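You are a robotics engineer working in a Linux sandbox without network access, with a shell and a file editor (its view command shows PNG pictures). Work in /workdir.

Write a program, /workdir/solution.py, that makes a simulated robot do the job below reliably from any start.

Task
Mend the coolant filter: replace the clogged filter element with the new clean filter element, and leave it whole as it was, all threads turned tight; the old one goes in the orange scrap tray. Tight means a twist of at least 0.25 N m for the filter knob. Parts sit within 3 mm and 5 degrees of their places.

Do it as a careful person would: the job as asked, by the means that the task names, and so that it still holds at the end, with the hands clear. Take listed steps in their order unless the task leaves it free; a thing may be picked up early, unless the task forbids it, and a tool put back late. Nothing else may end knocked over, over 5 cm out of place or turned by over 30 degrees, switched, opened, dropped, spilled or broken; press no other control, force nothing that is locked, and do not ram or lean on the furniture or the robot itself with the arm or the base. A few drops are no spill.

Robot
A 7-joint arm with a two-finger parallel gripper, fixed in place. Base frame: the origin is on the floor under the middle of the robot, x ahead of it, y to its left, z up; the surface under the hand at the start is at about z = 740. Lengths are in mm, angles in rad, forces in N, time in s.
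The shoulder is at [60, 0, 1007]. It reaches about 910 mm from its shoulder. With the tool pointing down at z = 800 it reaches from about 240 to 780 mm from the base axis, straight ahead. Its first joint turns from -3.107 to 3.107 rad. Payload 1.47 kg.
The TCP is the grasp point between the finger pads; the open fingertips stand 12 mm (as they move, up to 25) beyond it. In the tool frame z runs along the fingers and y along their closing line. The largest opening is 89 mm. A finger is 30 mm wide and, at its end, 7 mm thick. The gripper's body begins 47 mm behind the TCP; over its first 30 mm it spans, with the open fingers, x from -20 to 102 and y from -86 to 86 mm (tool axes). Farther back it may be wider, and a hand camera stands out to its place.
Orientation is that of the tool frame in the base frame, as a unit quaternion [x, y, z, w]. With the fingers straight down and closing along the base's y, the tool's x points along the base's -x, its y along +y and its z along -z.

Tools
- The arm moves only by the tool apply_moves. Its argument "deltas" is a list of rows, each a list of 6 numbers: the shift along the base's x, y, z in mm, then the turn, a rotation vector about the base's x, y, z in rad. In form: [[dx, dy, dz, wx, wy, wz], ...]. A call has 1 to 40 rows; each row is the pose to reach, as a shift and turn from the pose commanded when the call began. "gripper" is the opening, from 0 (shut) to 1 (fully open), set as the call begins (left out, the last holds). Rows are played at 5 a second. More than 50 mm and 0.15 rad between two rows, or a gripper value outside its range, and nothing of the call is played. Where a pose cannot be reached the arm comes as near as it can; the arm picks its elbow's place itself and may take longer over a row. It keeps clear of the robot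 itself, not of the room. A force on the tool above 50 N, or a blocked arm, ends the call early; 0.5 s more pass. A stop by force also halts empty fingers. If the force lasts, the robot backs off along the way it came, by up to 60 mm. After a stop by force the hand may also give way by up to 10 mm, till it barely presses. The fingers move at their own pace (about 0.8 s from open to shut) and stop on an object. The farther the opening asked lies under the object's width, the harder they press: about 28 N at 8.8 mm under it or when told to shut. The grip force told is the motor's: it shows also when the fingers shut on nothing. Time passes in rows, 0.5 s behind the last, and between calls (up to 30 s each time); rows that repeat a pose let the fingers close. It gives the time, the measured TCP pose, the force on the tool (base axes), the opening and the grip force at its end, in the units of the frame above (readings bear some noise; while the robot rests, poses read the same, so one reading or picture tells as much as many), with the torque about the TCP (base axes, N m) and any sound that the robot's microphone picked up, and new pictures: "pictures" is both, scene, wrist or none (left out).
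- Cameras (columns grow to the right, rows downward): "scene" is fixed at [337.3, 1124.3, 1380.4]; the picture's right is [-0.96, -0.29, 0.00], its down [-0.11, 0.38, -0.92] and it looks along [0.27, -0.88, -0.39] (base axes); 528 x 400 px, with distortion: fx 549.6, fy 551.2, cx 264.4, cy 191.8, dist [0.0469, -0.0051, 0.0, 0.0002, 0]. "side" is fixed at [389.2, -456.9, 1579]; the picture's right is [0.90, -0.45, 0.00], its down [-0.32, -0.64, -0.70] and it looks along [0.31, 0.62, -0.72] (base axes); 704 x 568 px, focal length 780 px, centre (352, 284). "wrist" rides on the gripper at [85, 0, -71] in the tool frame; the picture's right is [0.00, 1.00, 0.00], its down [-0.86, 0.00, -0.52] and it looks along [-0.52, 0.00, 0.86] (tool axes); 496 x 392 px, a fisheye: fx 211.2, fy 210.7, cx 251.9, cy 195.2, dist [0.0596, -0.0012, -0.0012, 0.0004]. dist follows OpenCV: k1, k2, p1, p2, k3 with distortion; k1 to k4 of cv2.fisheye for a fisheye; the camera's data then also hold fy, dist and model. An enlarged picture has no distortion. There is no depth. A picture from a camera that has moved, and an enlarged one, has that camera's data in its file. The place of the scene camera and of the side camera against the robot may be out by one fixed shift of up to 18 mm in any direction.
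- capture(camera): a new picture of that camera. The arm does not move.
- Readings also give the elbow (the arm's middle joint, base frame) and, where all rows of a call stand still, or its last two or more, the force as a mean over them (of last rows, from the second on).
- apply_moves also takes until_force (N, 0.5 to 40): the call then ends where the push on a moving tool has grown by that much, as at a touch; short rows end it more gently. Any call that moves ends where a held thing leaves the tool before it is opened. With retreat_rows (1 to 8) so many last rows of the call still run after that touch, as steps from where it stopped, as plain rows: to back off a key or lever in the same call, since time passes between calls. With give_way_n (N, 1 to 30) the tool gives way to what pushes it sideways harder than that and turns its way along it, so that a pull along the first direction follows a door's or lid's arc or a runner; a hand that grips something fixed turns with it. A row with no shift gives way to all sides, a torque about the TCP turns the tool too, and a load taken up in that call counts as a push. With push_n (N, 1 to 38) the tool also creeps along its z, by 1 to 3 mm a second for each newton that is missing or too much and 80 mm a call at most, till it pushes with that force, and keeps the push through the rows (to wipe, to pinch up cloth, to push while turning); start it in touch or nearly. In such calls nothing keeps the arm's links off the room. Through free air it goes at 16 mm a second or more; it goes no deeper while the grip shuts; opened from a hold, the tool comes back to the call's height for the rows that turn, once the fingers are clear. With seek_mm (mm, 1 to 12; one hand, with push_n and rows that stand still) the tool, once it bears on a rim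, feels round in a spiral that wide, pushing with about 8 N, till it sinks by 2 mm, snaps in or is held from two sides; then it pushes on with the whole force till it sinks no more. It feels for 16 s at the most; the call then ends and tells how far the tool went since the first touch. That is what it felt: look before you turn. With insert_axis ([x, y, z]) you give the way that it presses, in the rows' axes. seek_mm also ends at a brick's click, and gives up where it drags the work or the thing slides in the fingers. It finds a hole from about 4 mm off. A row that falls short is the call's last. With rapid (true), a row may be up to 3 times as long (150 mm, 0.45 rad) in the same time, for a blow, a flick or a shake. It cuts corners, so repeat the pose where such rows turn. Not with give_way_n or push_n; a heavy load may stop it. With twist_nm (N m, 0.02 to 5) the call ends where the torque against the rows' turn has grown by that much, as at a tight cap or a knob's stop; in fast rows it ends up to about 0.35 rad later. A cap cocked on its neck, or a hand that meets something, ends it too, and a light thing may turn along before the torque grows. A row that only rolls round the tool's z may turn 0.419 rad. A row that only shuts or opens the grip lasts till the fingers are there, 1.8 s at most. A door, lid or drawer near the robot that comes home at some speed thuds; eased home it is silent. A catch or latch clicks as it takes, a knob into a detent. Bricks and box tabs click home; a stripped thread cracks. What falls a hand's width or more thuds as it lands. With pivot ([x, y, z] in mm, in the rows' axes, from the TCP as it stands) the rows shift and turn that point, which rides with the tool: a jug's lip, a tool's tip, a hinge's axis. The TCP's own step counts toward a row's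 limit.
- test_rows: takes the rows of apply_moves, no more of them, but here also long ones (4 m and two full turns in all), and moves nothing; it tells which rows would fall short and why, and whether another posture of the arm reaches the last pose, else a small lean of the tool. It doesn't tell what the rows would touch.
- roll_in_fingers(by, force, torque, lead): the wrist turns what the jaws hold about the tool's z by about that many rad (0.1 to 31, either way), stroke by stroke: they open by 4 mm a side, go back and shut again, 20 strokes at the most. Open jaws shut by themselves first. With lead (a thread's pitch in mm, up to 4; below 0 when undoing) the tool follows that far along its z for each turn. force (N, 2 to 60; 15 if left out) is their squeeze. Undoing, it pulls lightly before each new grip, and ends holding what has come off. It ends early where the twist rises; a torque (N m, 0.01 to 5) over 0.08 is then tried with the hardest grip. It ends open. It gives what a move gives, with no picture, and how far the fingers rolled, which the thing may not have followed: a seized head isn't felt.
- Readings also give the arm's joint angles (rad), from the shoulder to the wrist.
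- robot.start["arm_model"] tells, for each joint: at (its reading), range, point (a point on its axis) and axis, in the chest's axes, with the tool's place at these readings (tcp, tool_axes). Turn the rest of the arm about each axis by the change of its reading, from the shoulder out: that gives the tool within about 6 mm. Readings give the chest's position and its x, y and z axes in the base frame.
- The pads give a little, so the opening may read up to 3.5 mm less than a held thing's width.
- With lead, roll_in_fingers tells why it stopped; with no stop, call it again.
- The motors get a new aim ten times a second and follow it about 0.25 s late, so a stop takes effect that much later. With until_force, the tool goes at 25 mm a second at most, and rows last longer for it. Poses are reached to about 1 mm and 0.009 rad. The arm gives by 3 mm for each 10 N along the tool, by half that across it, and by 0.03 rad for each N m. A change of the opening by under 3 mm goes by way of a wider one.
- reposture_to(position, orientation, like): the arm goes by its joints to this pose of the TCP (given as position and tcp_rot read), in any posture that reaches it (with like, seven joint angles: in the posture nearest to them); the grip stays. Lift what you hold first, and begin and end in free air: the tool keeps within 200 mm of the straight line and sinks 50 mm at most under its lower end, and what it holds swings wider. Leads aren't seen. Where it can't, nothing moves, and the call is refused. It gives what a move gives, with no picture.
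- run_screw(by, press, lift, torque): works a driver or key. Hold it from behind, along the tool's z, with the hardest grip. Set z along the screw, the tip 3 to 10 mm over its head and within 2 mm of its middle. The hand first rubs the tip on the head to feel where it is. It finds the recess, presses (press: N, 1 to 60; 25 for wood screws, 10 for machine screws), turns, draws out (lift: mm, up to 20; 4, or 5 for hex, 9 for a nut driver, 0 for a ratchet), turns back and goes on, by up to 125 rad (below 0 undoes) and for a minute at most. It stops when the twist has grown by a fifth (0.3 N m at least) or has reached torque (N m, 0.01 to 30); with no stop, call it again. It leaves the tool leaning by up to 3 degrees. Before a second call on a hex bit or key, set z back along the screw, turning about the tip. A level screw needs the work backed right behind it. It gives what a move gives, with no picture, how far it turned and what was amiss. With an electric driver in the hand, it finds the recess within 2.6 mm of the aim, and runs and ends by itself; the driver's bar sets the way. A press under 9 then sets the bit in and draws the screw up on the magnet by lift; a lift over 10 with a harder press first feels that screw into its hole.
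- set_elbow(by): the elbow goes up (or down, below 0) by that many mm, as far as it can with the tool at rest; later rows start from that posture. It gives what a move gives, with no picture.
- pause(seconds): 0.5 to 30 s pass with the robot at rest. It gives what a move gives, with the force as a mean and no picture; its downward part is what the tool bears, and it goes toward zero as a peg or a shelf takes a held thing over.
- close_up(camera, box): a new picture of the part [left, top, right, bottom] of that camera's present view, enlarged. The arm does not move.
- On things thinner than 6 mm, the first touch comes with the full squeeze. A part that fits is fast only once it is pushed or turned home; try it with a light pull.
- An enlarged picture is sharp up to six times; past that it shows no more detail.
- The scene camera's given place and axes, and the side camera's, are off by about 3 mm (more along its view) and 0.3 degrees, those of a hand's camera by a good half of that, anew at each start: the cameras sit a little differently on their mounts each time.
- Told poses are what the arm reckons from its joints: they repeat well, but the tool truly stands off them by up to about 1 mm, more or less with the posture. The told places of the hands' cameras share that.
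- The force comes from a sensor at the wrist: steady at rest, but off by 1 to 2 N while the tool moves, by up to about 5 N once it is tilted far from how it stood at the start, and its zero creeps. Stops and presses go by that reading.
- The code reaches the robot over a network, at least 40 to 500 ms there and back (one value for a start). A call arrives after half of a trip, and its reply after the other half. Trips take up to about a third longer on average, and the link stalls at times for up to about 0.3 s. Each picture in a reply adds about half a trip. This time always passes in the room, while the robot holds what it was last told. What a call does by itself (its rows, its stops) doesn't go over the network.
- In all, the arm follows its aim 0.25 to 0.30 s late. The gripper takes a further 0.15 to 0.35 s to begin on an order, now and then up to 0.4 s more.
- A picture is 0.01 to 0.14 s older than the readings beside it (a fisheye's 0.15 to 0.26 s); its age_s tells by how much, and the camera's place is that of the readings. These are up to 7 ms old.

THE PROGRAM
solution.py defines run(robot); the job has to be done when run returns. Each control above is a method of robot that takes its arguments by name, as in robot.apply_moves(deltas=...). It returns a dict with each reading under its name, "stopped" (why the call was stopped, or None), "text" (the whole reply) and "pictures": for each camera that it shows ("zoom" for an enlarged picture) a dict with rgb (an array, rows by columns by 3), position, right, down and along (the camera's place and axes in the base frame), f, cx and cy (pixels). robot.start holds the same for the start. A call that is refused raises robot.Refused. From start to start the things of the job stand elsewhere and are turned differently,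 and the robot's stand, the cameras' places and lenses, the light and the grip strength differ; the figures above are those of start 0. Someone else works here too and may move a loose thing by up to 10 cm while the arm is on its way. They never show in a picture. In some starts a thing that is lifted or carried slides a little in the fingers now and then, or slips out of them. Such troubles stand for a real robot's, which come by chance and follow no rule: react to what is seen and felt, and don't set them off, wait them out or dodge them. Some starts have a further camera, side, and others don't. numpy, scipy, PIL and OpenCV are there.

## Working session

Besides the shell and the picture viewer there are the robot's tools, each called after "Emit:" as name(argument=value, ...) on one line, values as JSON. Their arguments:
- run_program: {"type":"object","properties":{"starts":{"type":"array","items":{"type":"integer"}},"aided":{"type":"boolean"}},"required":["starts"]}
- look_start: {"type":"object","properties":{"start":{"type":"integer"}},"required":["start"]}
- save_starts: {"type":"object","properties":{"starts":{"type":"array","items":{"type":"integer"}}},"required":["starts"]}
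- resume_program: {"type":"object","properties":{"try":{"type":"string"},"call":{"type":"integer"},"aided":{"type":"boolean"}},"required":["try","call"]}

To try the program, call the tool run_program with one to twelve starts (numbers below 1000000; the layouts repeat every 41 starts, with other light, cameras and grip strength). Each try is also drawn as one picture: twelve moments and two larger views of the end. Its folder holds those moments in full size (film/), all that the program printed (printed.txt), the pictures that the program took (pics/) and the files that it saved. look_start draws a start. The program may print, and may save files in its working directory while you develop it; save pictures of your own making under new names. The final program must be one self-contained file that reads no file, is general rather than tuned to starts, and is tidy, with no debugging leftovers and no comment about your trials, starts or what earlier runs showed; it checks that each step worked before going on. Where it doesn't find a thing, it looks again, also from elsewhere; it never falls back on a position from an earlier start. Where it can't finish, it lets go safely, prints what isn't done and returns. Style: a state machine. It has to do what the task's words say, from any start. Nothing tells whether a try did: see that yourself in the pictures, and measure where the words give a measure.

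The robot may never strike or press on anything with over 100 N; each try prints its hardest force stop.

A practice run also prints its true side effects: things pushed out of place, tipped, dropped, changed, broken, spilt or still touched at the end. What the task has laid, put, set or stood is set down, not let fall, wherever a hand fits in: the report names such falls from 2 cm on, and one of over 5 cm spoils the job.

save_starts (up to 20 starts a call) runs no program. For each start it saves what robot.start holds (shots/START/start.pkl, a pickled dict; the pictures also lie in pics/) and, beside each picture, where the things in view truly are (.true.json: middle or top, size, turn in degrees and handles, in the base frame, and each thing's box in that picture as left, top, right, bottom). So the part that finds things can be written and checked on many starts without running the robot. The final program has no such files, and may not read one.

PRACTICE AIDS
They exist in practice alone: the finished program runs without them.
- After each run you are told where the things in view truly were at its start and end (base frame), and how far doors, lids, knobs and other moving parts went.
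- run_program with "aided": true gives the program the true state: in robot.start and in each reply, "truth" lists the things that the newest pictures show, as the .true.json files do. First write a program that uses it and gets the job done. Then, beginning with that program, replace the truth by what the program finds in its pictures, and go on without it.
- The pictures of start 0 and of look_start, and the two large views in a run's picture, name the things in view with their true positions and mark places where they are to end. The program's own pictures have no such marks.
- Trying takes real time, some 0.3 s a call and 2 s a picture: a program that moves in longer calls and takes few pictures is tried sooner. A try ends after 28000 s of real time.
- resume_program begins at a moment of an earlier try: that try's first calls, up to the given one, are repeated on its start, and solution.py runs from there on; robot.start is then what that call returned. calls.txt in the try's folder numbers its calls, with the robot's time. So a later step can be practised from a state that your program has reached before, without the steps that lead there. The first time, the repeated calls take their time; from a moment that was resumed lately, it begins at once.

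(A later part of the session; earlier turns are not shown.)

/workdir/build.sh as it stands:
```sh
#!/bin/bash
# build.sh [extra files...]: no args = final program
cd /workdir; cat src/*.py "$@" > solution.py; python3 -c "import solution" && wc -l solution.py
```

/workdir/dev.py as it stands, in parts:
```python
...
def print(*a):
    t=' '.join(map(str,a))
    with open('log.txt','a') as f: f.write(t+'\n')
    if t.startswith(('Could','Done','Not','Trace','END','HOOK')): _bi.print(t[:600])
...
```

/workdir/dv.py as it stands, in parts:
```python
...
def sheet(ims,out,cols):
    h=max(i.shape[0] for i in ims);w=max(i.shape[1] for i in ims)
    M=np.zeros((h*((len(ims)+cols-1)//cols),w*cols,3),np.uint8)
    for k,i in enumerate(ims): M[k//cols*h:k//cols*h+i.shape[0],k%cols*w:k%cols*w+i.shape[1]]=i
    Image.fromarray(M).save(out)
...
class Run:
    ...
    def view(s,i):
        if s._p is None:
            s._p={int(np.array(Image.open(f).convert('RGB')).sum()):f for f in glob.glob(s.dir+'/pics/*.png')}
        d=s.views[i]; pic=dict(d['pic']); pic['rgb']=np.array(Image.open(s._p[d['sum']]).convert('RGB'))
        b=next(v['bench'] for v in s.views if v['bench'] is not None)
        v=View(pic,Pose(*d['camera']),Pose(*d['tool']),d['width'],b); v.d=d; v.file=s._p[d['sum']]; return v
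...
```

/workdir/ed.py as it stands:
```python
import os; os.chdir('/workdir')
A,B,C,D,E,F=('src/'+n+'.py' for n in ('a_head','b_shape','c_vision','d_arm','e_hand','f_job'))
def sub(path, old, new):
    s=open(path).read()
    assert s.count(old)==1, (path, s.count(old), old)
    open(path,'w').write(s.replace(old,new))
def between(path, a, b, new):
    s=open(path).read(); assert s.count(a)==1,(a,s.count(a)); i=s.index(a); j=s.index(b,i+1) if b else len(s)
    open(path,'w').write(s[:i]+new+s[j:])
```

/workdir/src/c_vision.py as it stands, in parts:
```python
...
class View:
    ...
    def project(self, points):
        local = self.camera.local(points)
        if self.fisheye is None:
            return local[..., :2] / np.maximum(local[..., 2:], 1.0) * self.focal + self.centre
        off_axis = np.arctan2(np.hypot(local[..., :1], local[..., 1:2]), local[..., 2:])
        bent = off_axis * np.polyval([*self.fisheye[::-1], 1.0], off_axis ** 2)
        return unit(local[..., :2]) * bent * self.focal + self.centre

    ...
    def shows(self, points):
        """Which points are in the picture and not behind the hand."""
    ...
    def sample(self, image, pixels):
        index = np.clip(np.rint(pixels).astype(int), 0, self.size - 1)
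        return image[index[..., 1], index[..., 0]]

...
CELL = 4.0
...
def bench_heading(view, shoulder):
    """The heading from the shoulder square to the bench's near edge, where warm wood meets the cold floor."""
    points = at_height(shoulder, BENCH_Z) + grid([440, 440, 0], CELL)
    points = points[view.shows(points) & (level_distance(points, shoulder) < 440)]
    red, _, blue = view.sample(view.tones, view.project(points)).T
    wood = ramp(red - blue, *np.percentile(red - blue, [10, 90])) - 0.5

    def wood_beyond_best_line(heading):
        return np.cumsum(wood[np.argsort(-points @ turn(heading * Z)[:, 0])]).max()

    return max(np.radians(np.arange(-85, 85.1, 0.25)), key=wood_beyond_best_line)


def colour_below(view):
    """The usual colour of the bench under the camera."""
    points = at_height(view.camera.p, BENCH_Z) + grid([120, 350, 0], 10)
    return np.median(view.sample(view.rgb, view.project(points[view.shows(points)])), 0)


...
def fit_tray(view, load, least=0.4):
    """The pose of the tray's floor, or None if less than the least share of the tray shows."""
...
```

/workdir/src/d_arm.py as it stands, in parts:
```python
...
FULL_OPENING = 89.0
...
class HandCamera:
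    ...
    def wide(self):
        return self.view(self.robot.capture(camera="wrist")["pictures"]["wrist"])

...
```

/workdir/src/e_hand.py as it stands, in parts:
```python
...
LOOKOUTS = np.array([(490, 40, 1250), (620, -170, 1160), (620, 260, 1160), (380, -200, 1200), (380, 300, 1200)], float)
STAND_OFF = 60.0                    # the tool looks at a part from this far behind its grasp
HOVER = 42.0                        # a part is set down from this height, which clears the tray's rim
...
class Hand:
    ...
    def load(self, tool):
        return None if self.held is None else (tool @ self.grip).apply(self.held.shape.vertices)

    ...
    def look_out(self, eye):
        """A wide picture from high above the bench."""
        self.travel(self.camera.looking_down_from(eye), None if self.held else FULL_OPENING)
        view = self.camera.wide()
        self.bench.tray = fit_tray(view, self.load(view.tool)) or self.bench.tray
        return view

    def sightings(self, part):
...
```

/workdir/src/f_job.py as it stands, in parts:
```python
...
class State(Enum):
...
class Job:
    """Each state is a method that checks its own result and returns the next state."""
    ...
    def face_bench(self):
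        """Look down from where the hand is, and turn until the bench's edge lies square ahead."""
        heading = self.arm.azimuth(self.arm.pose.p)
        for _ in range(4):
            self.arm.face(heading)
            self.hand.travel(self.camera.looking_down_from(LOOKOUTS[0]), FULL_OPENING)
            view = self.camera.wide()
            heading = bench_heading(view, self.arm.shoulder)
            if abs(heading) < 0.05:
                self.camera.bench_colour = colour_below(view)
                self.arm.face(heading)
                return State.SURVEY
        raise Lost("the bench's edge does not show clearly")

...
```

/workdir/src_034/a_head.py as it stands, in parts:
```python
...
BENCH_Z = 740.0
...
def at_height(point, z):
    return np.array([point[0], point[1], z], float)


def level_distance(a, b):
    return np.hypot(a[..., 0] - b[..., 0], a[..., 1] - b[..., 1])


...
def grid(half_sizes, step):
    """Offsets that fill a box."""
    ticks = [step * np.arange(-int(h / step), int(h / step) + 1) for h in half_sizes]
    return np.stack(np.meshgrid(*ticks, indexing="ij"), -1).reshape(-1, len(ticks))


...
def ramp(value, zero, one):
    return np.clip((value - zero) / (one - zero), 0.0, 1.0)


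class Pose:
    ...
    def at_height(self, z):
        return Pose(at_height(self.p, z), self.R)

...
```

Emit:
run_program(starts=[29,70,111,193,275,480,23,64,105,15,11,0], aided=true)

```text
start 29: the program ran to its end; ended at 682 s after 237 calls; force stops 0; side effects: none; picture: runs/037_start29/film.png
truly, at the start (base frame, mm): clean filter element middle [-13.0, -604.0, 775.0], turned -127.0 degrees; filter bowl middle [180.0, -580.0, 817.0], turned -180.0 degrees; filter knob middle [180.0, -579.0, 873.0], turned -180.0 degrees; orange scrap tray top [413.0, -578.0, 744.0], turned -174.0 degrees
truly, at the end (base frame, mm): clean filter element middle [180.0, -581.0, 811.0], turned -114.0 degrees; filter bowl middle [180.0, -580.0, 817.0], turned -164.0 degrees; filter knob middle [179.0, -579.0, 873.0], turned -146.0 degrees; clogged filter element middle [397.0, -571.0, 779.0], turned 114.0 degrees; orange scrap tray top [413.0, -578.0, 744.0], turned -174.0 degrees
HOOK heading -91.77 t 8.0
HOOK limit 0.8400000000000003 off 24.00000000000004 lean 0.21999999999999986
Done: the element is changed, the old one is in the tray, the knob bears 0.42 N m.
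END INSPECT {}

start 70: the program ran to its end; ended at 754 s after 236 calls; force stops 0; side effects: none; picture: runs/037_start70/film.png
truly, at the start (base frame, mm): clean filter element middle [-14.0, -604.0, 775.0], turned -127.0 degrees; filter bowl middle [180.0, -580.0, 817.0], turned 180.0 degrees; filter knob middle [180.0, -579.0, 873.0], turned 180.0 degrees; orange scrap tray top [413.0, -578.0, 744.0], turned -174.0 degrees
truly, at the end (base frame, mm): clean filter element middle [180.0, -580.0, 811.0], turned -101.0 degrees; filter bowl middle [180.0, -581.0, 817.0], turned -175.0 degrees; filter knob middle [179.0, -579.0, 873.0], turned -149.0 degrees; clogged filter element middle [403.0, -569.0, 779.0], turned 118.0 degrees; orange scrap tray top [413.0, -578.0, 744.0], turned -174.0 degrees
HOOK heading -90.43 t 12.1
HOOK limit 0.8400000000000003 off 24.00000000000004 lean 0.21999999999999995
Done: the element is changed, the old one is in the tray, the knob bears 0.44 N m.
END INSPECT {}

start 111: the program ran to its end; ended at 757 s after 240 calls; force stops 0; side effects: none; picture: runs/037_start111/film.png
truly, at the start (base frame, mm): clean filter element middle [-14.0, -604.0, 775.0], turned -127.0 degrees; filter bowl middle [180.0, -580.0, 817.0], turned 180.0 degrees; filter knob middle [180.0, -579.0, 873.0], turned 180.0 degrees; orange scrap tray top [413.0, -578.0, 744.0], turned -174.0 degrees
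truly, at the end (base frame, mm): clean filter element middle [181.0, -580.0, 811.0], turned -110.0 degrees; filter bowl middle [181.0, -580.0, 817.0], turned -164.0 degrees; filter knob middle [179.0, -579.0, 873.0], turned -150.0 degrees; clogged filter element middle [417.0, -582.0, 779.0], turned -164.0 degrees; orange scrap tray top [413.0, -578.0, 744.0], turned -174.0 degrees
HOOK heading -91.54 t 9.5
Done: the element is changed, the old one is in the tray, the knob bears 0.57 N m.
END INSPECT {}

start 193: the program ran to its end; ended at 709 s after 240 calls; force stops 0; side effects: none; picture: runs/037_start193/film.png
truly, at the start (base frame, mm): clean filter element middle [-14.0, -604.0, 775.0], turned -127.0 degrees; filter bowl middle [180.0, -580.0, 817.0], turned 180.0 degrees; filter knob middle [180.0, -579.0, 873.0], turned 180.0 degrees; orange scrap tray top [413.0, -578.0, 744.0], turned -174.0 degrees
truly, at the end (base frame, mm): clean filter element middle [180.0, -581.0, 811.0], turned -102.0 degrees; filter bowl middle [181.0, -580.0, 817.0], turned -177.0 degrees; filter knob middle [179.0, -579.0, 873.0], turned -151.0 degrees; clogged filter element middle [402.0, -573.0, 779.0], turned 114.0 degrees; orange scrap tray top [413.0, -578.0, 744.0], turned -174.0 degrees
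HOOK heading -90.86 t 8.5
HOOK limit 0.8500000000000003 off 24.00000000000004 lean 0.21999999999999997
Done: the element is changed, the old one is in the tray, the knob bears 0.47 N m.
END INSPECT {}

start 275: the program ran to its end; ended at 777 s after 262 calls; force stops 0; side effects: none; picture: runs/037_start275/film.png
truly, at the start (base frame, mm): clean filter element middle [-14.0, -604.0, 775.0], turned -127.0 degrees; filter bowl middle [180.0, -580.0, 817.0], turned 180.0 degrees; filter knob middle [180.0, -579.0, 873.0], turned 180.0 degrees; orange scrap tray top [413.0, -578.0, 744.0], turned -174.0 degrees
truly, at the end (base frame, mm): clean filter element middle [181.0, -580.0, 811.0], turned -112.0 degrees; filter bowl middle [180.0, -580.0, 817.0], turned -178.0 degrees; filter knob middle [179.0, -579.0, 873.0], turned -150.0 degrees; clogged filter element middle [418.0, -580.0, 779.0], turned -148.0 degrees; orange scrap tray top [413.0, -578.0, 744.0], turned -174.0 degrees
HOOK heading -90.61 t 12.6
Could not put the clogged element in the scrap tray: a move was stopped: stopped in row 7: the held thing left the tool; the commanded pose is now the measured one
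Done: the element is changed, the old one is in the tray, the knob bears 0.56 N m.
END INSPECT {'SCRAP_ELEMENT': 1}

start 480: the program ran to its end; ended at 734 s after 237 calls; force stops 0; side effects: none; picture: runs/037_start480/film.png
truly, at the start (base frame, mm): clean filter element middle [-14.0, -604.0, 775.0], turned -127.0 degrees; filter bowl middle [180.0, -580.0, 817.0], turned 180.0 degrees; filter knob middle [180.0, -579.0, 873.0], turned 180.0 degrees; orange scrap tray top [413.0, -578.0, 744.0], turned -174.0 degrees; scrap tray middle [413.0, -578.0, 757.0], turned -174.0 degrees
truly, at the end (base frame, mm): clean filter element middle [180.0, -581.0, 811.0], turned -114.0 degrees; filter bowl middle [180.0, -581.0, 817.0], turned -174.0 degrees; filter knob middle [179.0, -579.0, 873.0], turned -151.0 degrees; clogged filter element middle [397.0, -570.0, 779.0], turned 115.0 degrees; orange scrap tray top [413.0, -578.0, 744.0], turned -174.0 degrees
HOOK heading -91.15 t 11.7
HOOK limit 0.8400000000000003 off 24.00000000000004 lean 0.2199999999999999
Done: the element is changed, the old one is in the tray, the knob bears 0.51 N m.
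END INSPECT {}

start 23: the program ran to its end; ended at 790 s after 247 calls; force stops 0; side effects: none; picture: runs/037_start23/film.png
truly, at the start (base frame, mm): clean filter element middle [639.0, -224.0, 775.0], turned -79.0 degrees; filter bowl middle [680.0, 30.0, 817.0], turned -90.0 degrees; filter knob middle [679.0, 30.0, 873.0], turned -90.0 degrees; orange scrap tray top [705.0, 234.0, 744.0], turned -68.0 degrees; scrap tray middle [705.0, 234.0, 757.0], turned -68.0 degrees
truly, at the end (base frame, mm): clean filter element middle [681.0, 30.0, 811.0], turned -50.0 degrees; filter bowl middle [680.0, 31.0, 817.0], turned -85.0 degrees; filter knob middle [679.0, 29.0, 873.0], turned -32.0 degrees; clogged filter element middle [698.0, 231.0, 779.0], turned -162.0 degrees; orange scrap tray top [705.0, 234.0, 744.0], turned -68.0 degrees
HOOK heading -0.73 t 11.9
HOOK limit 0.8500000000000003 off 23.999999999999957 lean 0.21999999999999997
Done: the element is changed, the old one is in the tray, the knob bears 0.49 N m.
END INSPECT {}

start 64: the program ran to its end; ended at 653 s after 235 calls; force stops 0; side effects: none; picture: runs/037_start64/film.png
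truly, at the start (base frame, mm): clean filter element middle [639.0, -224.0, 775.0], turned -79.0 degrees; filter bowl middle [680.0, 30.0, 817.0], turned -90.0 degrees; filter knob middle [679.0, 30.0, 873.0], turned -90.0 degrees; orange scrap tray top [705.0, 234.0, 744.0], turned -68.0 degrees
truly, at the end (base frame, mm): clean filter element middle [680.0, 30.0, 811.0], turned -60.0 degrees; filter bowl middle [680.0, 31.0, 817.0], turned -90.0 degrees; filter knob middle [679.0, 29.0, 873.0], turned -31.0 degrees; clogged filter element middle [705.0, 233.0, 779.0], turned -63.0 degrees; orange scrap tray top [705.0, 234.0, 744.0], turned -68.0 degrees
HOOK heading -0.31 t 9.9
Done: the element is changed, the old one is in the tray, the knob bears 0.49 N m.
END INSPECT {}

start 105: the program ran to its end; ended at 682 s after 236 calls; force stops 0; side effects: none; picture: runs/037_start105/film.png
truly, at the start (base frame, mm): clean filter element middle [639.0, -224.0, 775.0], turned -79.0 degrees; filter bowl middle [680.0, 30.0, 817.0], turned -90.0 degrees; filter knob middle [679.0, 30.0, 873.0], turned -90.0 degrees; orange scrap tray top [705.0, 234.0, 744.0], turned -68.0 degrees
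truly, at the end (base frame, mm): clean filter element middle [681.0, 30.0, 811.0], turned -50.0 degrees; filter bowl middle [681.0, 31.0, 817.0], turned -89.0 degrees; filter knob middle [680.0, 29.0, 873.0], turned 5.0 degrees; clogged filter element middle [705.0, 233.0, 779.0], turned -64.0 degrees; orange scrap tray top [705.0, 234.0, 744.0], turned -68.0 degrees
HOOK heading -1.01 t 10.8
Done: the element is changed, the old one is in the tray, the knob bears 0.51 N m.
END INSPECT {}

start 15: the program ran to its end; ended at 663 s after 233 calls; force stops 0; side effects: none; picture: runs/037_start15/film.png
truly, at the start (base frame, mm): clean filter element middle [566.0, -49.0, 775.0], turned 84.0 degrees; filter bowl middle [630.0, 130.0, 817.0], turned -90.0 degrees; filter knob middle [629.0, 130.0, 873.0], turned -90.0 degrees; orange scrap tray top [456.0, 244.0, 744.0], turned -102.0 degrees
truly, at the end (base frame, mm): clean filter element middle [630.0, 130.0, 811.0], turned 101.0 degrees; filter bowl middle [630.0, 130.0, 817.0], turned -88.0 degrees; filter knob middle [630.0, 129.0, 873.0], turned -17.0 degrees; clogged filter element middle [448.0, 236.0, 779.0], turned -175.0 degrees; orange scrap tray top [456.0, 244.0, 744.0], turned -102.0 degrees; scrap tray middle [456.0, 244.0, 757.0], turned -102.0 degrees
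HOOK heading -0.28 t 10.4
HOOK limit 0.55 off 23.99999999999998 lean 0.2199999999999999
Done: the element is changed, the old one is in the tray, the knob bears 0.45 N m.
END INSPECT {}

start 11: the program ran to its end; ended at 725 s after 240 calls; force stops 0; side effects: none; picture: runs/037_start11/film.png
truly, at the start (base frame, mm): clean filter element middle [644.0, -45.0, 775.0], turned -89.0 degrees; filter bowl middle [630.0, 130.0, 817.0], turned -90.0 degrees; filter knob middle [629.0, 130.0, 873.0], turned -90.0 degrees; orange scrap tray top [515.0, 335.0, 744.0], turned -115.0 degrees; scrap tray middle [515.0, 335.0, 757.0], turned -115.0 degrees
truly, at the end (base frame, mm): clean filter element middle [630.0, 130.0, 811.0], turned -68.0 degrees; filter bowl middle [630.0, 130.0, 817.0], turned -74.0 degrees; filter knob middle [630.0, 129.0, 873.0], turned -18.0 degrees; clogged filter element middle [510.0, 320.0, 779.0], turned -155.0 degrees; orange scrap tray top [515.0, 335.0, 744.0], turned -115.0 degrees
HOOK heading -0.89 t 10.7
HOOK limit 0.6800000000000002 off 24.00000000000001 lean 0.22
Done: the element is changed, the old one is in the tray, the knob bears 0.45 N m.
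END INSPECT {}

start 0: the program ran to its end; ended at 683 s after 251 calls; force stops 0; side effects: none; picture: runs/037_start0/film.png
truly, at the start (base frame, mm): clean filter element middle [621.0, 6.0, 775.0], turned 100.0 degrees; filter bowl middle [730.0, 30.0, 817.0], turned -90.0 degrees; filter knob middle [729.0, 30.0, 873.0], turned -90.0 degrees; orange scrap tray top [648.0, 258.0, 744.0], turned -55.0 degrees
truly, at the end (base frame, mm): clean filter element middle [730.0, 31.0, 811.0], turned 102.0 degrees; filter bowl middle [730.0, 31.0, 817.0], turned -87.0 degrees; filter knob middle [729.0, 29.0, 873.0], turned -30.0 degrees; clogged filter element middle [646.0, 256.0, 779.0], turned -63.0 degrees; orange scrap tray top [648.0, 258.0, 744.0], turned -55.0 degrees
HOOK heading -0.39 t 10.9
Done: the element is changed, the old one is in the tray, the knob bears 0.45 N m.
END INSPECT {}
```

```bash
cd /workdir && cat > t43.py <<'E'
from dv import *
sh=np.array([60,0,1007.]); ims=[]
for n in ('037_start29','037_start111','037_start105'):
    r=Run(n)
    for i in (1,2):
        v=r.view(i); print(n,i,np.degrees(bench_heading(v,sh)))
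        P=at_height(sh,BENCH_Z)+grid([440,440,0],CELL); ok=v.shows(P)&(level_distance(P,sh)<440)
        red,_,blue=v.sample(v.tones,v.project(P)).T; w=ramp(red-blue,*np.percentile((red-blue)[ok],[10,90]))
        im=np.where(ok[:,None],np.stack([w,w,w],1)*255,[0,0,160]).reshape(221,221,3)[::-1,::-1].astype(np.uint8)
        if i==1: ims+= [cv2.resize(im,None,fx=2,fy=2,interpolation=0)]
sheet(ims,'v_a.png',3)
E
python3 t43.py
```

```text
037_start29 1 -0.25
037_start29 2 0.25
037_start111 1 -0.5
037_start111 2 0.25
037_start105 1 -0.5
037_start105 2 0.7500000000000001
```

View /workdir/v_a.png

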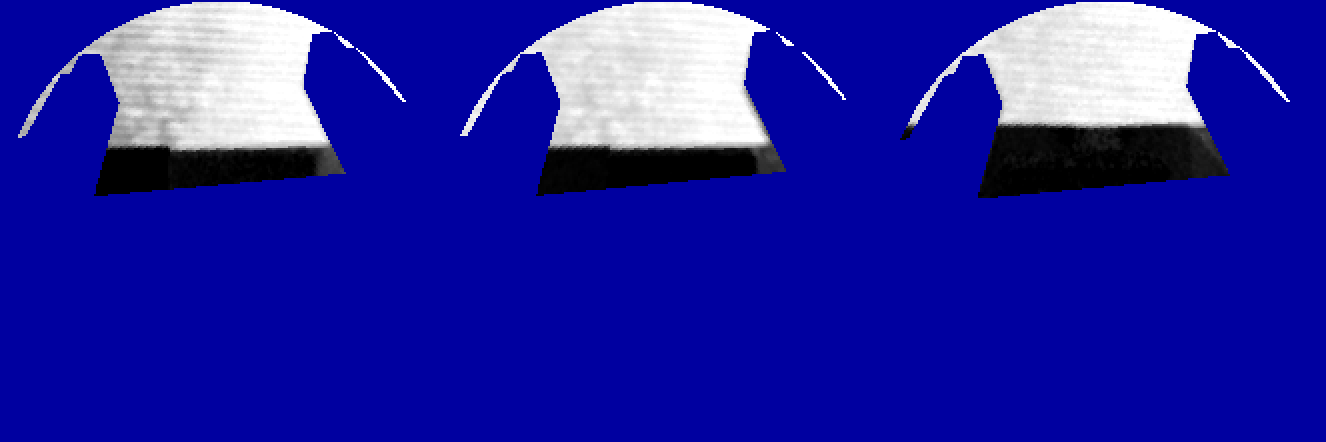

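```bash
cd /workdir && cat > e3.py <<'E'
from ed import *
sub(E,'''STAND_OFF = 60.0 ''','''EDGE_LOOKOUT = np.array([430.0, 0.0, 1240.0])
STAND_OFF = 60.0 ''')
sub(E,'''        view = self.camera.wide()
        self.bench.tray = fit_tray(view, self.load(view.tool)) or''','''        view = self.camera.wide()
        if view.bench_colour is None:
            view.bench_colour = self.camera.bench_colour = colour_below(view)
        self.bench.tray = fit_tray(view, self.load(view.tool)) or''')
sub(F,'''LOOKOUTS[0]), FULL_OPENING)
            view = self.camera.wide()
            heading = bench_heading(view, self.arm.shoulder)
            if abs(heading) < 0.05:
                self.camera.bench_colour = colour_below(view)
''','''EDGE_LOOKOUT), FULL_OPENING)
            heading = bench_heading(self.camera.wide(), self.arm.shoulder)
            if abs(heading) < 0.05:
''')
sub(C,"[10, 90]","[5, 90]")
E
python3 e3.py && cat > h_face.py <<'E'


def _hook(job,spy):
    Job.measure=lambda self: State.DONE
E
./build.sh dev.py h_face.py
```

```text
1904 solution.py
```

Emit:
run_program(starts=[29,111,193,275,15,11,0,17,4,14,26,27], aided=true)

```text
start 29: the program ran to its end; ended at 44 s after 26 calls; force stops 0; side effects: none; picture: runs/038_start29/film.png
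truly, at the start (base frame, mm): clean filter element middle [-13.0, -604.0, 775.0], turned -127.0 degrees; filter bowl middle [180.0, -580.0, 817.0], turned -180.0 degrees; filter knob middle [180.0, -579.0, 873.0], turned -180.0 degrees; orange scrap tray top [413.0, -578.0, 744.0], turned -174.0 degrees
truly, at the end (base frame, mm): clean filter element middle [-13.0, -604.0, 775.0], turned -127.0 degrees; filter bowl middle [180.0, -580.0, 817.0], turned -180.0 degrees; filter knob middle [180.0, -579.0, 873.0], turned -180.0 degrees; orange scrap tray top [413.0, -578.0, 744.0], turned -174.0 degrees
HOOK heading -90.77 t 8.1
END MEASURE {}

start 111: the program ran to its end; ended at 24 s after 15 calls; force stops 0; side effects: none; picture: runs/038_start111/film.png
truly, at the start (base frame, mm): clean filter element middle [-14.0, -604.0, 775.0], turned -127.0 degrees; filter bowl middle [180.0, -580.0, 817.0], turned 180.0 degrees; filter knob middle [180.0, -579.0, 873.0], turned 180.0 degrees; orange scrap tray top [413.0, -578.0, 744.0], turned -174.0 degrees
truly, at the end (base frame, mm): clean filter element middle [-14.0, -604.0, 775.0], turned -127.0 degrees; filter bowl middle [180.0, -580.0, 817.0], turned 180.0 degrees; filter knob middle [180.0, -579.0, 873.0], turned 180.0 degrees; orange scrap tray top [413.0, -578.0, 744.0], turned -174.0 degrees
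HOOK heading -90.29 t 9.3
END MEASURE {}

start 193: the program ran to its end; ended at 47 s after 26 calls; force stops 0; side effects: none; picture: runs/038_start193/film.png
truly, at the start (base frame, mm): clean filter element middle [-14.0, -604.0, 775.0], turned -127.0 degrees; filter bowl middle [180.0, -580.0, 817.0], turned 180.0 degrees; filter knob middle [180.0, -579.0, 873.0], turned 180.0 degrees; orange scrap tray top [413.0, -578.0, 744.0], turned -174.0 degrees
truly, at the end (base frame, mm): clean filter element middle [-14.0, -604.0, 775.0], turned -127.0 degrees; filter bowl middle [180.0, -580.0, 817.0], turned 180.0 degrees; filter knob middle [180.0, -579.0, 873.0], turned 180.0 degrees; orange scrap tray top [413.0, -578.0, 744.0], turned -174.0 degrees
HOOK heading -90.36 t 8.6
END MEASURE {}

start 275: the program ran to its end; ended at 26 s after 15 calls; force stops 0; side effects: none; picture: runs/038_start275/film.png
truly, at the start (base frame, mm): clean filter element middle [-14.0, -604.0, 775.0], turned -127.0 degrees; filter bowl middle [180.0, -580.0, 817.0], turned 180.0 degrees; filter knob middle [180.0, -579.0, 873.0], turned 180.0 degrees; orange scrap tray top [413.0, -578.0, 744.0], turned -174.0 degrees
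truly, at the end (base frame, mm): clean filter element middle [-14.0, -604.0, 775.0], turned -127.0 degrees; filter bowl middle [180.0, -580.0, 817.0], turned 180.0 degrees; filter knob middle [180.0, -579.0, 873.0], turned 180.0 degrees; orange scrap tray top [413.0, -578.0, 744.0], turned -174.0 degrees
HOOK heading -90.86 t 12.3
END MEASURE {}

start 15: the program ran to its end; ended at 20 s after 15 calls; force stops 0; side effects: none; picture: runs/038_start15/film.png
truly, at the start (base frame, mm): clean filter element middle [566.0, -49.0, 775.0], turned 84.0 degrees; filter bowl middle [630.0, 130.0, 817.0], turned -90.0 degrees; filter knob middle [629.0, 130.0, 873.0], turned -90.0 degrees; orange scrap tray top [456.0, 244.0, 744.0], turned -102.0 degrees
truly, at the end (base frame, mm): clean filter element middle [566.0, -49.0, 775.0], turned 84.0 degrees; filter bowl middle [630.0, 130.0, 817.0], turned -90.0 degrees; filter knob middle [629.0, 130.0, 873.0], turned -90.0 degrees; orange scrap tray top [456.0, 244.0, 744.0], turned -102.0 degrees; scrap tray middle [456.0, 244.0, 757.0], turned -102.0 degrees
HOOK heading -0.28 t 10.5
END MEASURE {}

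start 11: the program ran to its end; ended at 22 s after 15 calls; force stops 0; side effects: none; picture: runs/038_start11/film.png
truly, at the start (base frame, mm): clean filter element middle [644.0, -45.0, 775.0], turned -89.0 degrees; filter bowl middle [630.0, 130.0, 817.0], turned -90.0 degrees; filter knob middle [629.0, 130.0, 873.0], turned -90.0 degrees; orange scrap tray top [515.0, 335.0, 744.0], turned -115.0 degrees; scrap tray middle [515.0, 335.0, 757.0], turned -115.0 degrees
truly, at the end (base frame, mm): clean filter element middle [644.0, -45.0, 775.0], turned -89.0 degrees; filter bowl middle [630.0, 130.0, 817.0], turned -90.0 degrees; filter knob middle [629.0, 130.0, 873.0], turned -90.0 degrees; orange scrap tray top [515.0, 335.0, 744.0], turned -115.0 degrees
HOOK heading 0.11 t 11.1
END MEASURE {}

start 0: the program ran to its end; ended at 21 s after 15 calls; force stops 0; side effects: none; picture: runs/038_start0/film.png
truly, at the start (base frame, mm): clean filter element middle [621.0, 6.0, 775.0], turned 100.0 degrees; filter bowl middle [730.0, 30.0, 817.0], turned -90.0 degrees; filter knob middle [729.0, 30.0, 873.0], turned -90.0 degrees; orange scrap tray top [648.0, 258.0, 744.0], turned -55.0 degrees
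truly, at the end (base frame, mm): clean filter element middle [621.0, 6.0, 775.0], turned 100.0 degrees; filter bowl middle [730.0, 30.0, 817.0], turned -90.0 degrees; filter knob middle [729.0, 30.0, 873.0], turned -90.0 degrees; orange scrap tray top [648.0, 258.0, 744.0], turned -55.0 degrees
HOOK heading -0.14 t 10.6
END MEASURE {}

start 17: the program ran to its end; ended at 21 s after 16 calls; force stops 0; side effects: none; picture: runs/038_start17/film.png
truly, at the start (base frame, mm): clean filter element middle [557.0, 164.0, 775.0], turned 71.0 degrees; filter bowl middle [680.0, 80.0, 817.0], turned -90.0 degrees; filter knob middle [679.0, 80.0, 873.0], turned -90.0 degrees; orange scrap tray top [666.0, 289.0, 744.0], turned -91.0 degrees
truly, at the end (base frame, mm): clean filter element middle [557.0, 164.0, 775.0], turned 71.0 degrees; filter bowl middle [680.0, 80.0, 817.0], turned -90.0 degrees; filter knob middle [679.0, 80.0, 873.0], turned -90.0 degrees; orange scrap tray top [666.0, 289.0, 744.0], turned -91.0 degrees
HOOK heading -0.17 t 11.1
END MEASURE {}

start 4: the program ran to its end; ended at 23 s after 13 calls; force stops 0; side effects: none; picture: runs/038_start4/film.png
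truly, at the start (base frame, mm): clean filter element middle [750.0, -208.0, 775.0], turned 173.0 degrees; filter bowl middle [730.0, 30.0, 817.0], turned -90.0 degrees; filter knob middle [729.0, 30.0, 873.0], turned -90.0 degrees; orange scrap tray top [595.0, 271.0, 744.0], turned -126.0 degrees
truly, at the end (base frame, mm): clean filter element middle [750.0, -208.0, 775.0], turned 173.0 degrees; filter bowl middle [730.0, 30.0, 817.0], turned -90.0 degrees; filter knob middle [729.0, 30.0, 873.0], turned -90.0 degrees; orange scrap tray top [595.0, 271.0, 744.0], turned -126.0 degrees
HOOK heading 0.09 t 8.8
END MEASURE {}

start 14: the program ran to its end; ended at 20 s after 15 calls; force stops 0; side effects: none; picture: runs/038_start14/film.png
truly, at the start (base frame, mm): clean filter element middle [646.0, -67.0, 775.0], turned -127.0 degrees; filter bowl middle [680.0, 80.0, 817.0], turned -90.0 degrees; filter knob middle [679.0, 80.0, 873.0], turned -90.0 degrees; orange scrap tray top [621.0, 339.0, 744.0], turned -95.0 degrees
truly, at the end (base frame, mm): clean filter element middle [646.0, -67.0, 775.0], turned -127.0 degrees; filter bowl middle [680.0, 80.0, 817.0], turned -90.0 degrees; filter knob middle [679.0, 80.0, 873.0], turned -90.0 degrees; orange scrap tray top [621.0, 339.0, 744.0], turned -95.0 degrees
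HOOK heading -0.56 t 10.3
END MEASURE {}

start 26: the program ran to its end; ended at 27 s after 16 calls; force stops 0; side effects: none; picture: runs/038_start26/film.png
truly, at the start (base frame, mm): clean filter element middle [609.0, -263.0, 775.0], turned -144.0 degrees; filter bowl middle [630.0, 30.0, 817.0], turned -90.0 degrees; filter knob middle [629.0, 30.0, 873.0], turned -90.0 degrees; orange scrap tray top [509.0, 170.0, 744.0], turned -68.0 degrees
truly, at the end (base frame, mm): clean filter element middle [609.0, -263.0, 775.0], turned -144.0 degrees; filter bowl middle [630.0, 30.0, 817.0], turned -90.0 degrees; filter knob middle [629.0, 30.0, 873.0], turned -90.0 degrees; orange scrap tray top [509.0, 170.0, 744.0], turned -68.0 degrees; scrap tray middle [509.0, 170.0, 757.0], turned -68.0 degrees
HOOK heading -0.13 t 12.9
END MEASURE {}

start 27: the program ran to its end; ended at 22 s after 15 calls; force stops 0; side effects: none; picture: runs/038_start27/film.png
truly, at the start (base frame, mm): clean filter element middle [743.0, -119.0, 775.0], turned -170.0 degrees; filter bowl middle [730.0, 30.0, 817.0], turned -90.0 degrees; filter knob middle [729.0, 30.0, 873.0], turned -90.0 degrees; orange scrap tray top [672.0, 304.0, 744.0], turned -55.0 degrees
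truly, at the end (base frame, mm): clean filter element middle [743.0, -119.0, 775.0], turned -170.0 degrees; filter bowl middle [730.0, 30.0, 817.0], turned -90.0 degrees; filter knob middle [729.0, 30.0, 873.0], turned -90.0 degrees; orange scrap tray top [672.0, 304.0, 744.0], turned -55.0 degrees
HOOK heading -0.28 t 11.1
END MEASURE {}
```

```bash
cd /workdir && grep -h FIT runs/038_start29/log.txt | cut -c1-200 | sed 's/intool=\[[^]]*\]//' | head -20; ./build.sh; awk 'length>120' solution.py | wc -l; python3 -m pyflakes solution.py 2>&1 | head; grep -n "open(\|truth\|pickle" solution.py; python3 - <<'E'
import ast,re
s=open('/workdir/solution.py').read(); t=ast.parse(s)
names=[n.name for n in ast.walk(t) if isinstance(n,(ast.FunctionDef,ast.ClassDef))]+[x.id for n in t.body if isinstance(n,ast.Assign) for x in ast.walk(n.targets[0]) if isinstance(x,ast.Name)]
print([n for n in names if len(re.findall(r'\b'+n+r'\b',s))<2])
E
```

```text
  FIT [12] filter n=25 p=[636.88 126.72 818.09] ax=[0.02 0.02 1.  ] tilt=1.7 sup=0.65 col=0.85  lean=32.6 err=[-1.46 -0.84  1.09] ttilt=0 0.8s
  FIT [12] filter n=206 p=[633.79 121.24 773.87] ax=[-0.15  0.03  0.99] tilt=8.6 sup=0.43 col=0.73  lean=22.9 err=[ -4.55  -6.32 -43.13] ttilt=0 1.7s
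  FIT [13] filter n=25 p=[606.69 394.11 772.09] ax=[0.99 0.12 0.01] tilt=89.6 sup=0.42 col=0.00  lean=120.7 err=[-31.65 266.55 -44.91] ttilt=0 0.9s
  FIT [13] filter n=206 p=[585.32 288.28 860.47] ax=[-0.23  0.77  0.6 ] tilt=53.1 sup=0.43 col=0.00  lean=15.9 err=[-53.02 160.72  43.47] ttilt=0 1.8s
  FIT [14] filter n=25 p=[661.22 -72.01 776.51] ax=[-0.01  0.01  1.  ] tilt=0.9 sup=0.28 col=0.00  lean=30.6 err=[  22.88 -199.57  -40.49] ttilt=0 0.7s
  FIT [14] filter n=206 p=[668.09 -46.37 796.71] ax=[-0.55 -0.26  0.79] tilt=37.7 sup=0.27 col=0.00  lean=-4.8 err=[  29.75 -173.92  -20.29] ttilt=0 1.7s
  FIT [15] filter n=25 p=[852.54 224.61 779.99] ax=[-0.26  0.96  0.09] tilt=85.0 sup=0.42 col=0.33  lean=-31.8 err=[214.19  97.05 -37.01] ttilt=0 0.8s
  FIT [15] filter n=206 p=[828.55 192.43 787.51] ax=[-0.37 -0.19  0.91] tilt=24.8 sup=0.40 col=0.84  lean=8.0 err=[190.21  64.87 -29.49] ttilt=0 1.7s
  FIT [16] filter n=25 p=[603.44 394.38 770.62] ax=[0.99 0.1  0.05] tilt=87.3 sup=0.37 col=0.00  lean=118.4 err=[-34.9  266.82 -46.38] ttilt=0 0.8s
  FIT [16] filter n=206 p=[594.49 375.62 780.35] ax=[-0.06 -0.79  0.61] tilt=52.2 sup=0.39 col=0.00  lean=19.1 err=[-43.85 248.06 -36.65] ttilt=0 1.6s
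  FIT [17] filter n=25 p=[637.05 400.79 768.32] ax=[0.99 0.11 0.  ] tilt=89.9 sup=0.35 col=0.00  lean=121.1 err=[ -1.29 273.23 -48.68] ttilt=0 0.8s
  FIT [17] filter n=206 p=[639.3  399.81 771.12] ax=[ 0.93 -0.14  0.35] tilt=69.6 sup=0.34 col=0.00  lean=100.1 err=[  0.96 272.26 -45.88] ttilt=0 1.6s
  FIT [18] filter n=25 p=[ 195.64 -204.1   769.24] ax=[-0.02  1.   -0.01] tilt=90.5 sup=0.30 col=0.00  lean=130.6 err=[-442.71 -331.66  -47.76] ttilt=0 0.6s
  FIT [18] filter n=206 p=[ 244.65 -126.28  859.53] ax=[ 0.44 -0.47  0.77] tilt=39.7 sup=0.42 col=0.00  lean=58.0 err=[-393.7  -253.84   42.53] ttilt=0 1.5s
  FIT [22] filter n=25 p=[637.57 130.07 813.25] ax=[ 0.01 -0.02  1.  ] tilt=1.0 sup=0.71 col=0.77  lean=31.7 err=[-0.77  2.51 -3.75] ttilt=0 0.8s
  FIT [26] clean element n=25 p=[664.37 -65.64 774.  ] ax=[-0.01  0.02  1.  ] tilt=1.2 sup=0.85 col=0.99  lean=30.4 err=[-0.56 -0.53 -1.  ] ttilt=0 0.9s
  FIT [26] clean element n=1 p=[663.94 -65.31 775.26] ax=[ 0.02 -0.01 -1.  ] tilt=178.7 sup=0.71 col=0.98  lean=-149.9 err=[-0.98 -0.21  0.26] ttilt=0 0.3s
1830 solution.py
0
python3.13: No module named pyflakes
['__matmul__', 'face_bench', 'survey', 'remove_knob', 'remove_bowl', 'scrap_element', 'fit_element', 'fit_bowl', 'start_knob', 'screw_knob', 'try_knob', 'inspect', 'recover', 'give_up']
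```

```bash
cd /workdir && ./build.sh && cp solution.py fallback_039.py && rm -rf src_039 && cp -r src src_039
```

```text
1830 solution.py
```

Emit:
run_program(starts=[521,515,520,32,33,34,35,36,37,38,39,40])

```text
start 521: the program ran to its end; ended at 865 s after 293 calls; force stops 0; side effects: none; picture: runs/039_start521/film.png
truly, at the start (base frame, mm): clean filter element middle [-13.0, -604.0, 775.0], turned -127.0 degrees; filter bowl middle [180.0, -580.0, 817.0], turned -180.0 degrees; filter knob middle [180.0, -579.0, 873.0], turned -180.0 degrees; orange scrap tray top [413.0, -578.0, 744.0], turned -174.0 degrees
truly, at the end (base frame, mm): clean filter element middle [181.0, -580.0, 811.0], turned -125.0 degrees; filter bowl middle [181.0, -580.0, 817.0], turned -167.0 degrees; filter knob middle [180.0, -579.0, 873.0], turned -158.0 degrees; clogged filter element middle [413.0, -575.0, 779.0], turned -165.0 degrees; orange scrap tray top [413.0, -578.0, 744.0], turned -174.0 degrees
Could not fit the clean element: a move was stopped: stopped in row 8: the held thing left the tool; the commanded pose is now the measured one
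Done: the element is changed, the old one is in the tray, the knob bears 0.44 N m.

start 515: the program ran to its end; ended at 852 s after 336 calls; force stops 0; side effects: none; picture: runs/039_start515/film.png
truly, at the start (base frame, mm): clean filter element middle [639.0, -224.0, 775.0], turned -79.0 degrees; filter bowl middle [680.0, 30.0, 817.0], turned -90.0 degrees; filter knob middle [679.0, 30.0, 873.0], turned -90.0 degrees; orange scrap tray top [705.0, 234.0, 744.0], turned -68.0 degrees
truly, at the end (base frame, mm): clean filter element middle [680.0, 31.0, 811.0], turned -50.0 degrees; filter bowl middle [680.0, 31.0, 817.0], turned -9.0 degrees; filter knob middle [679.0, 29.0, 873.0], turned -31.0 degrees; clogged filter element middle [705.0, 235.0, 779.0], turned -69.0 degrees; orange scrap tray top [705.0, 234.0, 744.0], turned -68.0 degrees
Could not lift off the bowl: the bowl slipped out of the fingers
Could not put the bowl back: a move was stopped: stopped in row 8: the held thing left the tool; the commanded pose is now the measured one
Could not put the bowl back: a move was stopped: stopped in row 8: the held thing left the tool; the commanded pose is now the measured one
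Done: the element is changed, the old one is in the tray, the knob bears 0.50 N m.

start 520: the program ran to its end; ended at 739 s after 254 calls; force stops 0; side effects: none; picture: runs/039_start520/film.png
truly, at the start (base frame, mm): clean filter element middle [673.0, -111.0, 775.0], turned 107.0 degrees; filter bowl middle [630.0, 80.0, 817.0], turned -90.0 degrees; filter knob middle [629.0, 80.0, 873.0], turned -90.0 degrees; orange scrap tray top [561.0, 241.0, 744.0], turned -69.0 degrees
truly, at the end (base frame, mm): clean filter element middle [631.0, 80.0, 811.0], turned 117.0 degrees; filter bowl middle [630.0, 81.0, 817.0], turned -96.0 degrees; filter knob middle [630.0, 79.0, 873.0], turned 12.0 degrees; clogged filter element middle [560.0, 238.0, 779.0], turned -69.0 degrees; orange scrap tray top [561.0, 241.0, 744.0], turned -69.0 degrees
Done: the element is changed, the old one is in the tray, the knob bears 0.46 N m.

start 32: the program ran to its end; ended at 691 s after 248 calls; force stops 0; side effects: none; picture: runs/039_start32/film.png
truly, at the start (base frame, mm): clean filter element middle [695.0, -180.0, 775.0], turned 146.0 degrees; filter bowl middle [680.0, -20.0, 817.0], turned -90.0 degrees; filter knob middle [679.0, -20.0, 873.0], turned -90.0 degrees; orange scrap tray top [635.0, 225.0, 744.0], turned -117.0 degrees
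truly, at the end (base frame, mm): clean filter element middle [680.0, -20.0, 811.0], turned -144.0 degrees; filter bowl middle [680.0, -19.0, 817.0], turned -87.0 degrees; filter knob middle [679.0, -21.0, 873.0], turned -40.0 degrees; clogged filter element middle [639.0, 227.0, 779.0], turned -59.0 degrees; orange scrap tray top [635.0, 225.0, 744.0], turned -117.0 degrees
Done: the element is changed, the old one is in the tray, the knob bears 0.51 N m.

start 33: the program ran to its end; ended at 651 s after 237 calls; force stops 0; side effects: none; picture: runs/039_start33/film.png
truly, at the start (base frame, mm): clean filter element middle [526.0, 66.0, 775.0], turned 73.0 degrees; filter bowl middle [680.0, 130.0, 817.0], turned -90.0 degrees; filter knob middle [679.0, 130.0, 873.0], turned -90.0 degrees; orange scrap tray top [625.0, 404.0, 744.0], turned -52.0 degrees
truly, at the end (base frame, mm): clean filter element middle [680.0, 130.0, 811.0], turned 71.0 degrees; filter bowl middle [680.0, 130.0, 817.0], turned -94.0 degrees; filter knob middle [680.0, 129.0, 873.0], turned -22.0 degrees; clogged filter element middle [606.0, 407.0, 779.0], turned -133.0 degrees; orange scrap tray top [625.0, 404.0, 744.0], turned -52.0 degrees
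Done: the element is changed, the old one is in the tray, the knob bears 0.62 N m.

start 34: the program ran to its end; ended at 701 s after 238 calls; force stops 0; side effects: none; picture: runs/039_start34/film.png
truly, at the start (base frame, mm): clean filter element middle [41.0, -685.0, 775.0], turned -82.0 degrees; filter bowl middle [80.0, -580.0, 817.0], turned 180.0 degrees; filter knob middle [80.0, -579.0, 873.0], turned 180.0 degrees; orange scrap tray top [369.0, -562.0, 744.0], turned -143.0 degrees
truly, at the end (base frame, mm): clean filter element middle [80.0, -581.0, 811.0], turned -75.0 degrees; filter bowl middle [80.0, -581.0, 817.0], turned -178.0 degrees; filter knob middle [79.0, -579.0, 873.0], turned -120.0 degrees; clogged filter element middle [370.0, -560.0, 779.0], turned -152.0 degrees; orange scrap tray top [369.0, -562.0, 744.0], turned -143.0 degrees
Done: the element is changed, the old one is in the tray, the knob bears 0.55 N m.

start 35: the program ran to its end; ended at 675 s after 239 calls; force stops 0; side effects: none; picture: runs/039_start35/film.png
truly, at the start (base frame, mm): clean filter element middle [637.0, -142.0, 775.0], turned 5.0 degrees; filter bowl middle [680.0, 80.0, 817.0], turned -90.0 degrees; filter knob middle [679.0, 80.0, 873.0], turned -90.0 degrees; orange scrap tray top [687.0, 322.0, 744.0], turned -90.0 degrees
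truly, at the end (base frame, mm): clean filter element middle [681.0, 80.0, 811.0], turned 25.0 degrees; filter bowl middle [681.0, 80.0, 817.0], turned -97.0 degrees; filter knob middle [679.0, 79.0, 873.0], turned -25.0 degrees; clogged filter element middle [695.0, 326.0, 779.0], turned -33.0 degrees; orange scrap tray top [687.0, 322.0, 744.0], turned -90.0 degrees
Done: the element is changed, the old one is in the tray, the knob bears 0.45 N m.

start 36: the program ran to its end; ended at 731 s after 243 calls; force stops 0; side effects: none; picture: runs/039_start36/film.png
truly, at the start (base frame, mm): clean filter element middle [430.0, 31.0, 775.0], turned -50.0 degrees; filter bowl middle [630.0, 80.0, 817.0], turned -90.0 degrees; filter knob middle [629.0, 80.0, 873.0], turned -90.0 degrees; orange scrap tray top [565.0, 277.0, 744.0], turned -63.0 degrees
truly, at the end (base frame, mm): clean filter element middle [630.0, 80.0, 811.0], turned -41.0 degrees; filter bowl middle [630.0, 80.0, 817.0], turned -90.0 degrees; filter knob middle [630.0, 79.0, 873.0], turned 16.0 degrees; clogged filter element middle [569.0, 282.0, 779.0], turned -69.0 degrees; orange scrap tray top [565.0, 277.0, 744.0], turned -63.0 degrees
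Done: the element is changed, the old one is in the tray, the knob bears 0.43 N m.

start 37: the program ran to its end; ended at 742 s after 274 calls; force stops 0; side effects: none; picture: runs/039_start37/film.png
truly, at the start (base frame, mm): clean filter element middle [539.0, 8.0, 775.0], turned -146.0 degrees; filter bowl middle [680.0, 130.0, 817.0], turned -90.0 degrees; filter knob middle [679.0, 130.0, 873.0], turned -90.0 degrees; orange scrap tray top [746.0, 379.0, 744.0], turned -74.0 degrees
truly, at the end (base frame, mm): clean filter element middle [680.0, 130.0, 811.0], turned -133.0 degrees; filter bowl middle [680.0, 130.0, 817.0], turned -93.0 degrees; filter knob middle [680.0, 129.0, 873.0], turned -23.0 degrees; clogged filter element middle [732.0, 378.0, 779.0], turned -175.0 degrees; orange scrap tray top [746.0, 379.0, 744.0], turned -74.0 degrees
Could not lift off the bowl: the bowl slipped out of the fingers
Could not put the clogged element in the scrap tray: no way to set the clogged element down
Could not start the knob on its thread: the fingers have not closed on the knob, or on more than it
Done: the element is changed, the old one is in the tray, the knob bears 0.53 N m.

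start 38: the program ran to its end; ended at 777 s after 259 calls; force stops 0; side effects: none; picture: runs/039_start38/film.png
truly, at the start (base frame, mm): clean filter element middle [465.0, 72.0, 775.0], turned -145.0 degrees; filter bowl middle [630.0, 80.0, 817.0], turned -90.0 degrees; filter knob middle [629.0, 80.0, 873.0], turned -90.0 degrees; orange scrap tray top [580.0, 349.0, 744.0], turned -70.0 degrees
truly, at the end (base frame, mm): clean filter element middle [631.0, 80.0, 811.0], turned -152.0 degrees; filter bowl middle [630.0, 81.0, 817.0], turned -109.0 degrees; filter knob middle [630.0, 79.0, 873.0], turned 17.0 degrees; clogged filter element middle [582.0, 349.0, 779.0], turned -72.0 degrees; orange scrap tray top [580.0, 349.0, 744.0], turned -70.0 degrees
Could not put the bowl back: a move was stopped: stopped in row 8: the held thing left the tool; the commanded pose is now the measured one
Done: the element is changed, the old one is in the tray, the knob bears 0.45 N m.

start 39: the program ran to its end; ended at 803 s after 265 calls; force stops 0; side effects: none; picture: runs/039_start39/film.png
truly, at the start (base frame, mm): clean filter element middle [507.0, -161.0, 775.0], turned 176.0 degrees; filter bowl middle [630.0, -20.0, 817.0], turned -90.0 degrees; filter knob middle [629.0, -20.0, 873.0], turned -90.0 degrees; orange scrap tray top [464.0, 130.0, 744.0], turned -128.0 degrees
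truly, at the end (base frame, mm): clean filter element middle [630.0, -19.0, 811.0], turned -159.0 degrees; filter bowl middle [630.0, -19.0, 817.0], turned -84.0 degrees; filter knob middle [630.0, -21.0, 873.0], turned 4.0 degrees; clogged filter element middle [466.0, 128.0, 779.0], turned -79.0 degrees; orange scrap tray top [464.0, 130.0, 744.0], turned -128.0 degrees; scrap tray middle [464.0, 130.0, 757.0], turned -128.0 degrees
Done: the element is changed, the old one is in the tray, the knob bears 0.49 N m.

start 40: the program ran to its end; ended at 751 s after 261 calls; force stops 0; side effects: none; picture: runs/039_start40/film.png
truly, at the start (base frame, mm): clean filter element middle [569.0, -215.0, 775.0], turned 35.0 degrees; filter bowl middle [630.0, 30.0, 817.0], turned -90.0 degrees; filter knob middle [629.0, 30.0, 873.0], turned -90.0 degrees; orange scrap tray top [610.0, 290.0, 744.0], turned -95.0 degrees
truly, at the end (base frame, mm): clean filter element middle [630.0, 30.0, 811.0], turned 89.0 degrees; filter bowl middle [630.0, 30.0, 817.0], turned -91.0 degrees; filter knob middle [630.0, 29.0, 873.0], turned 10.0 degrees; clogged filter element middle [610.0, 292.0, 779.0], turned -67.0 degrees; orange scrap tray top [610.0, 290.0, 744.0], turned -95.0 degrees
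Could not fit the clean element: the clean element slipped out of the fingers
Done: the element is changed, the old one is in the tray, the knob bears 0.49 N m.
```

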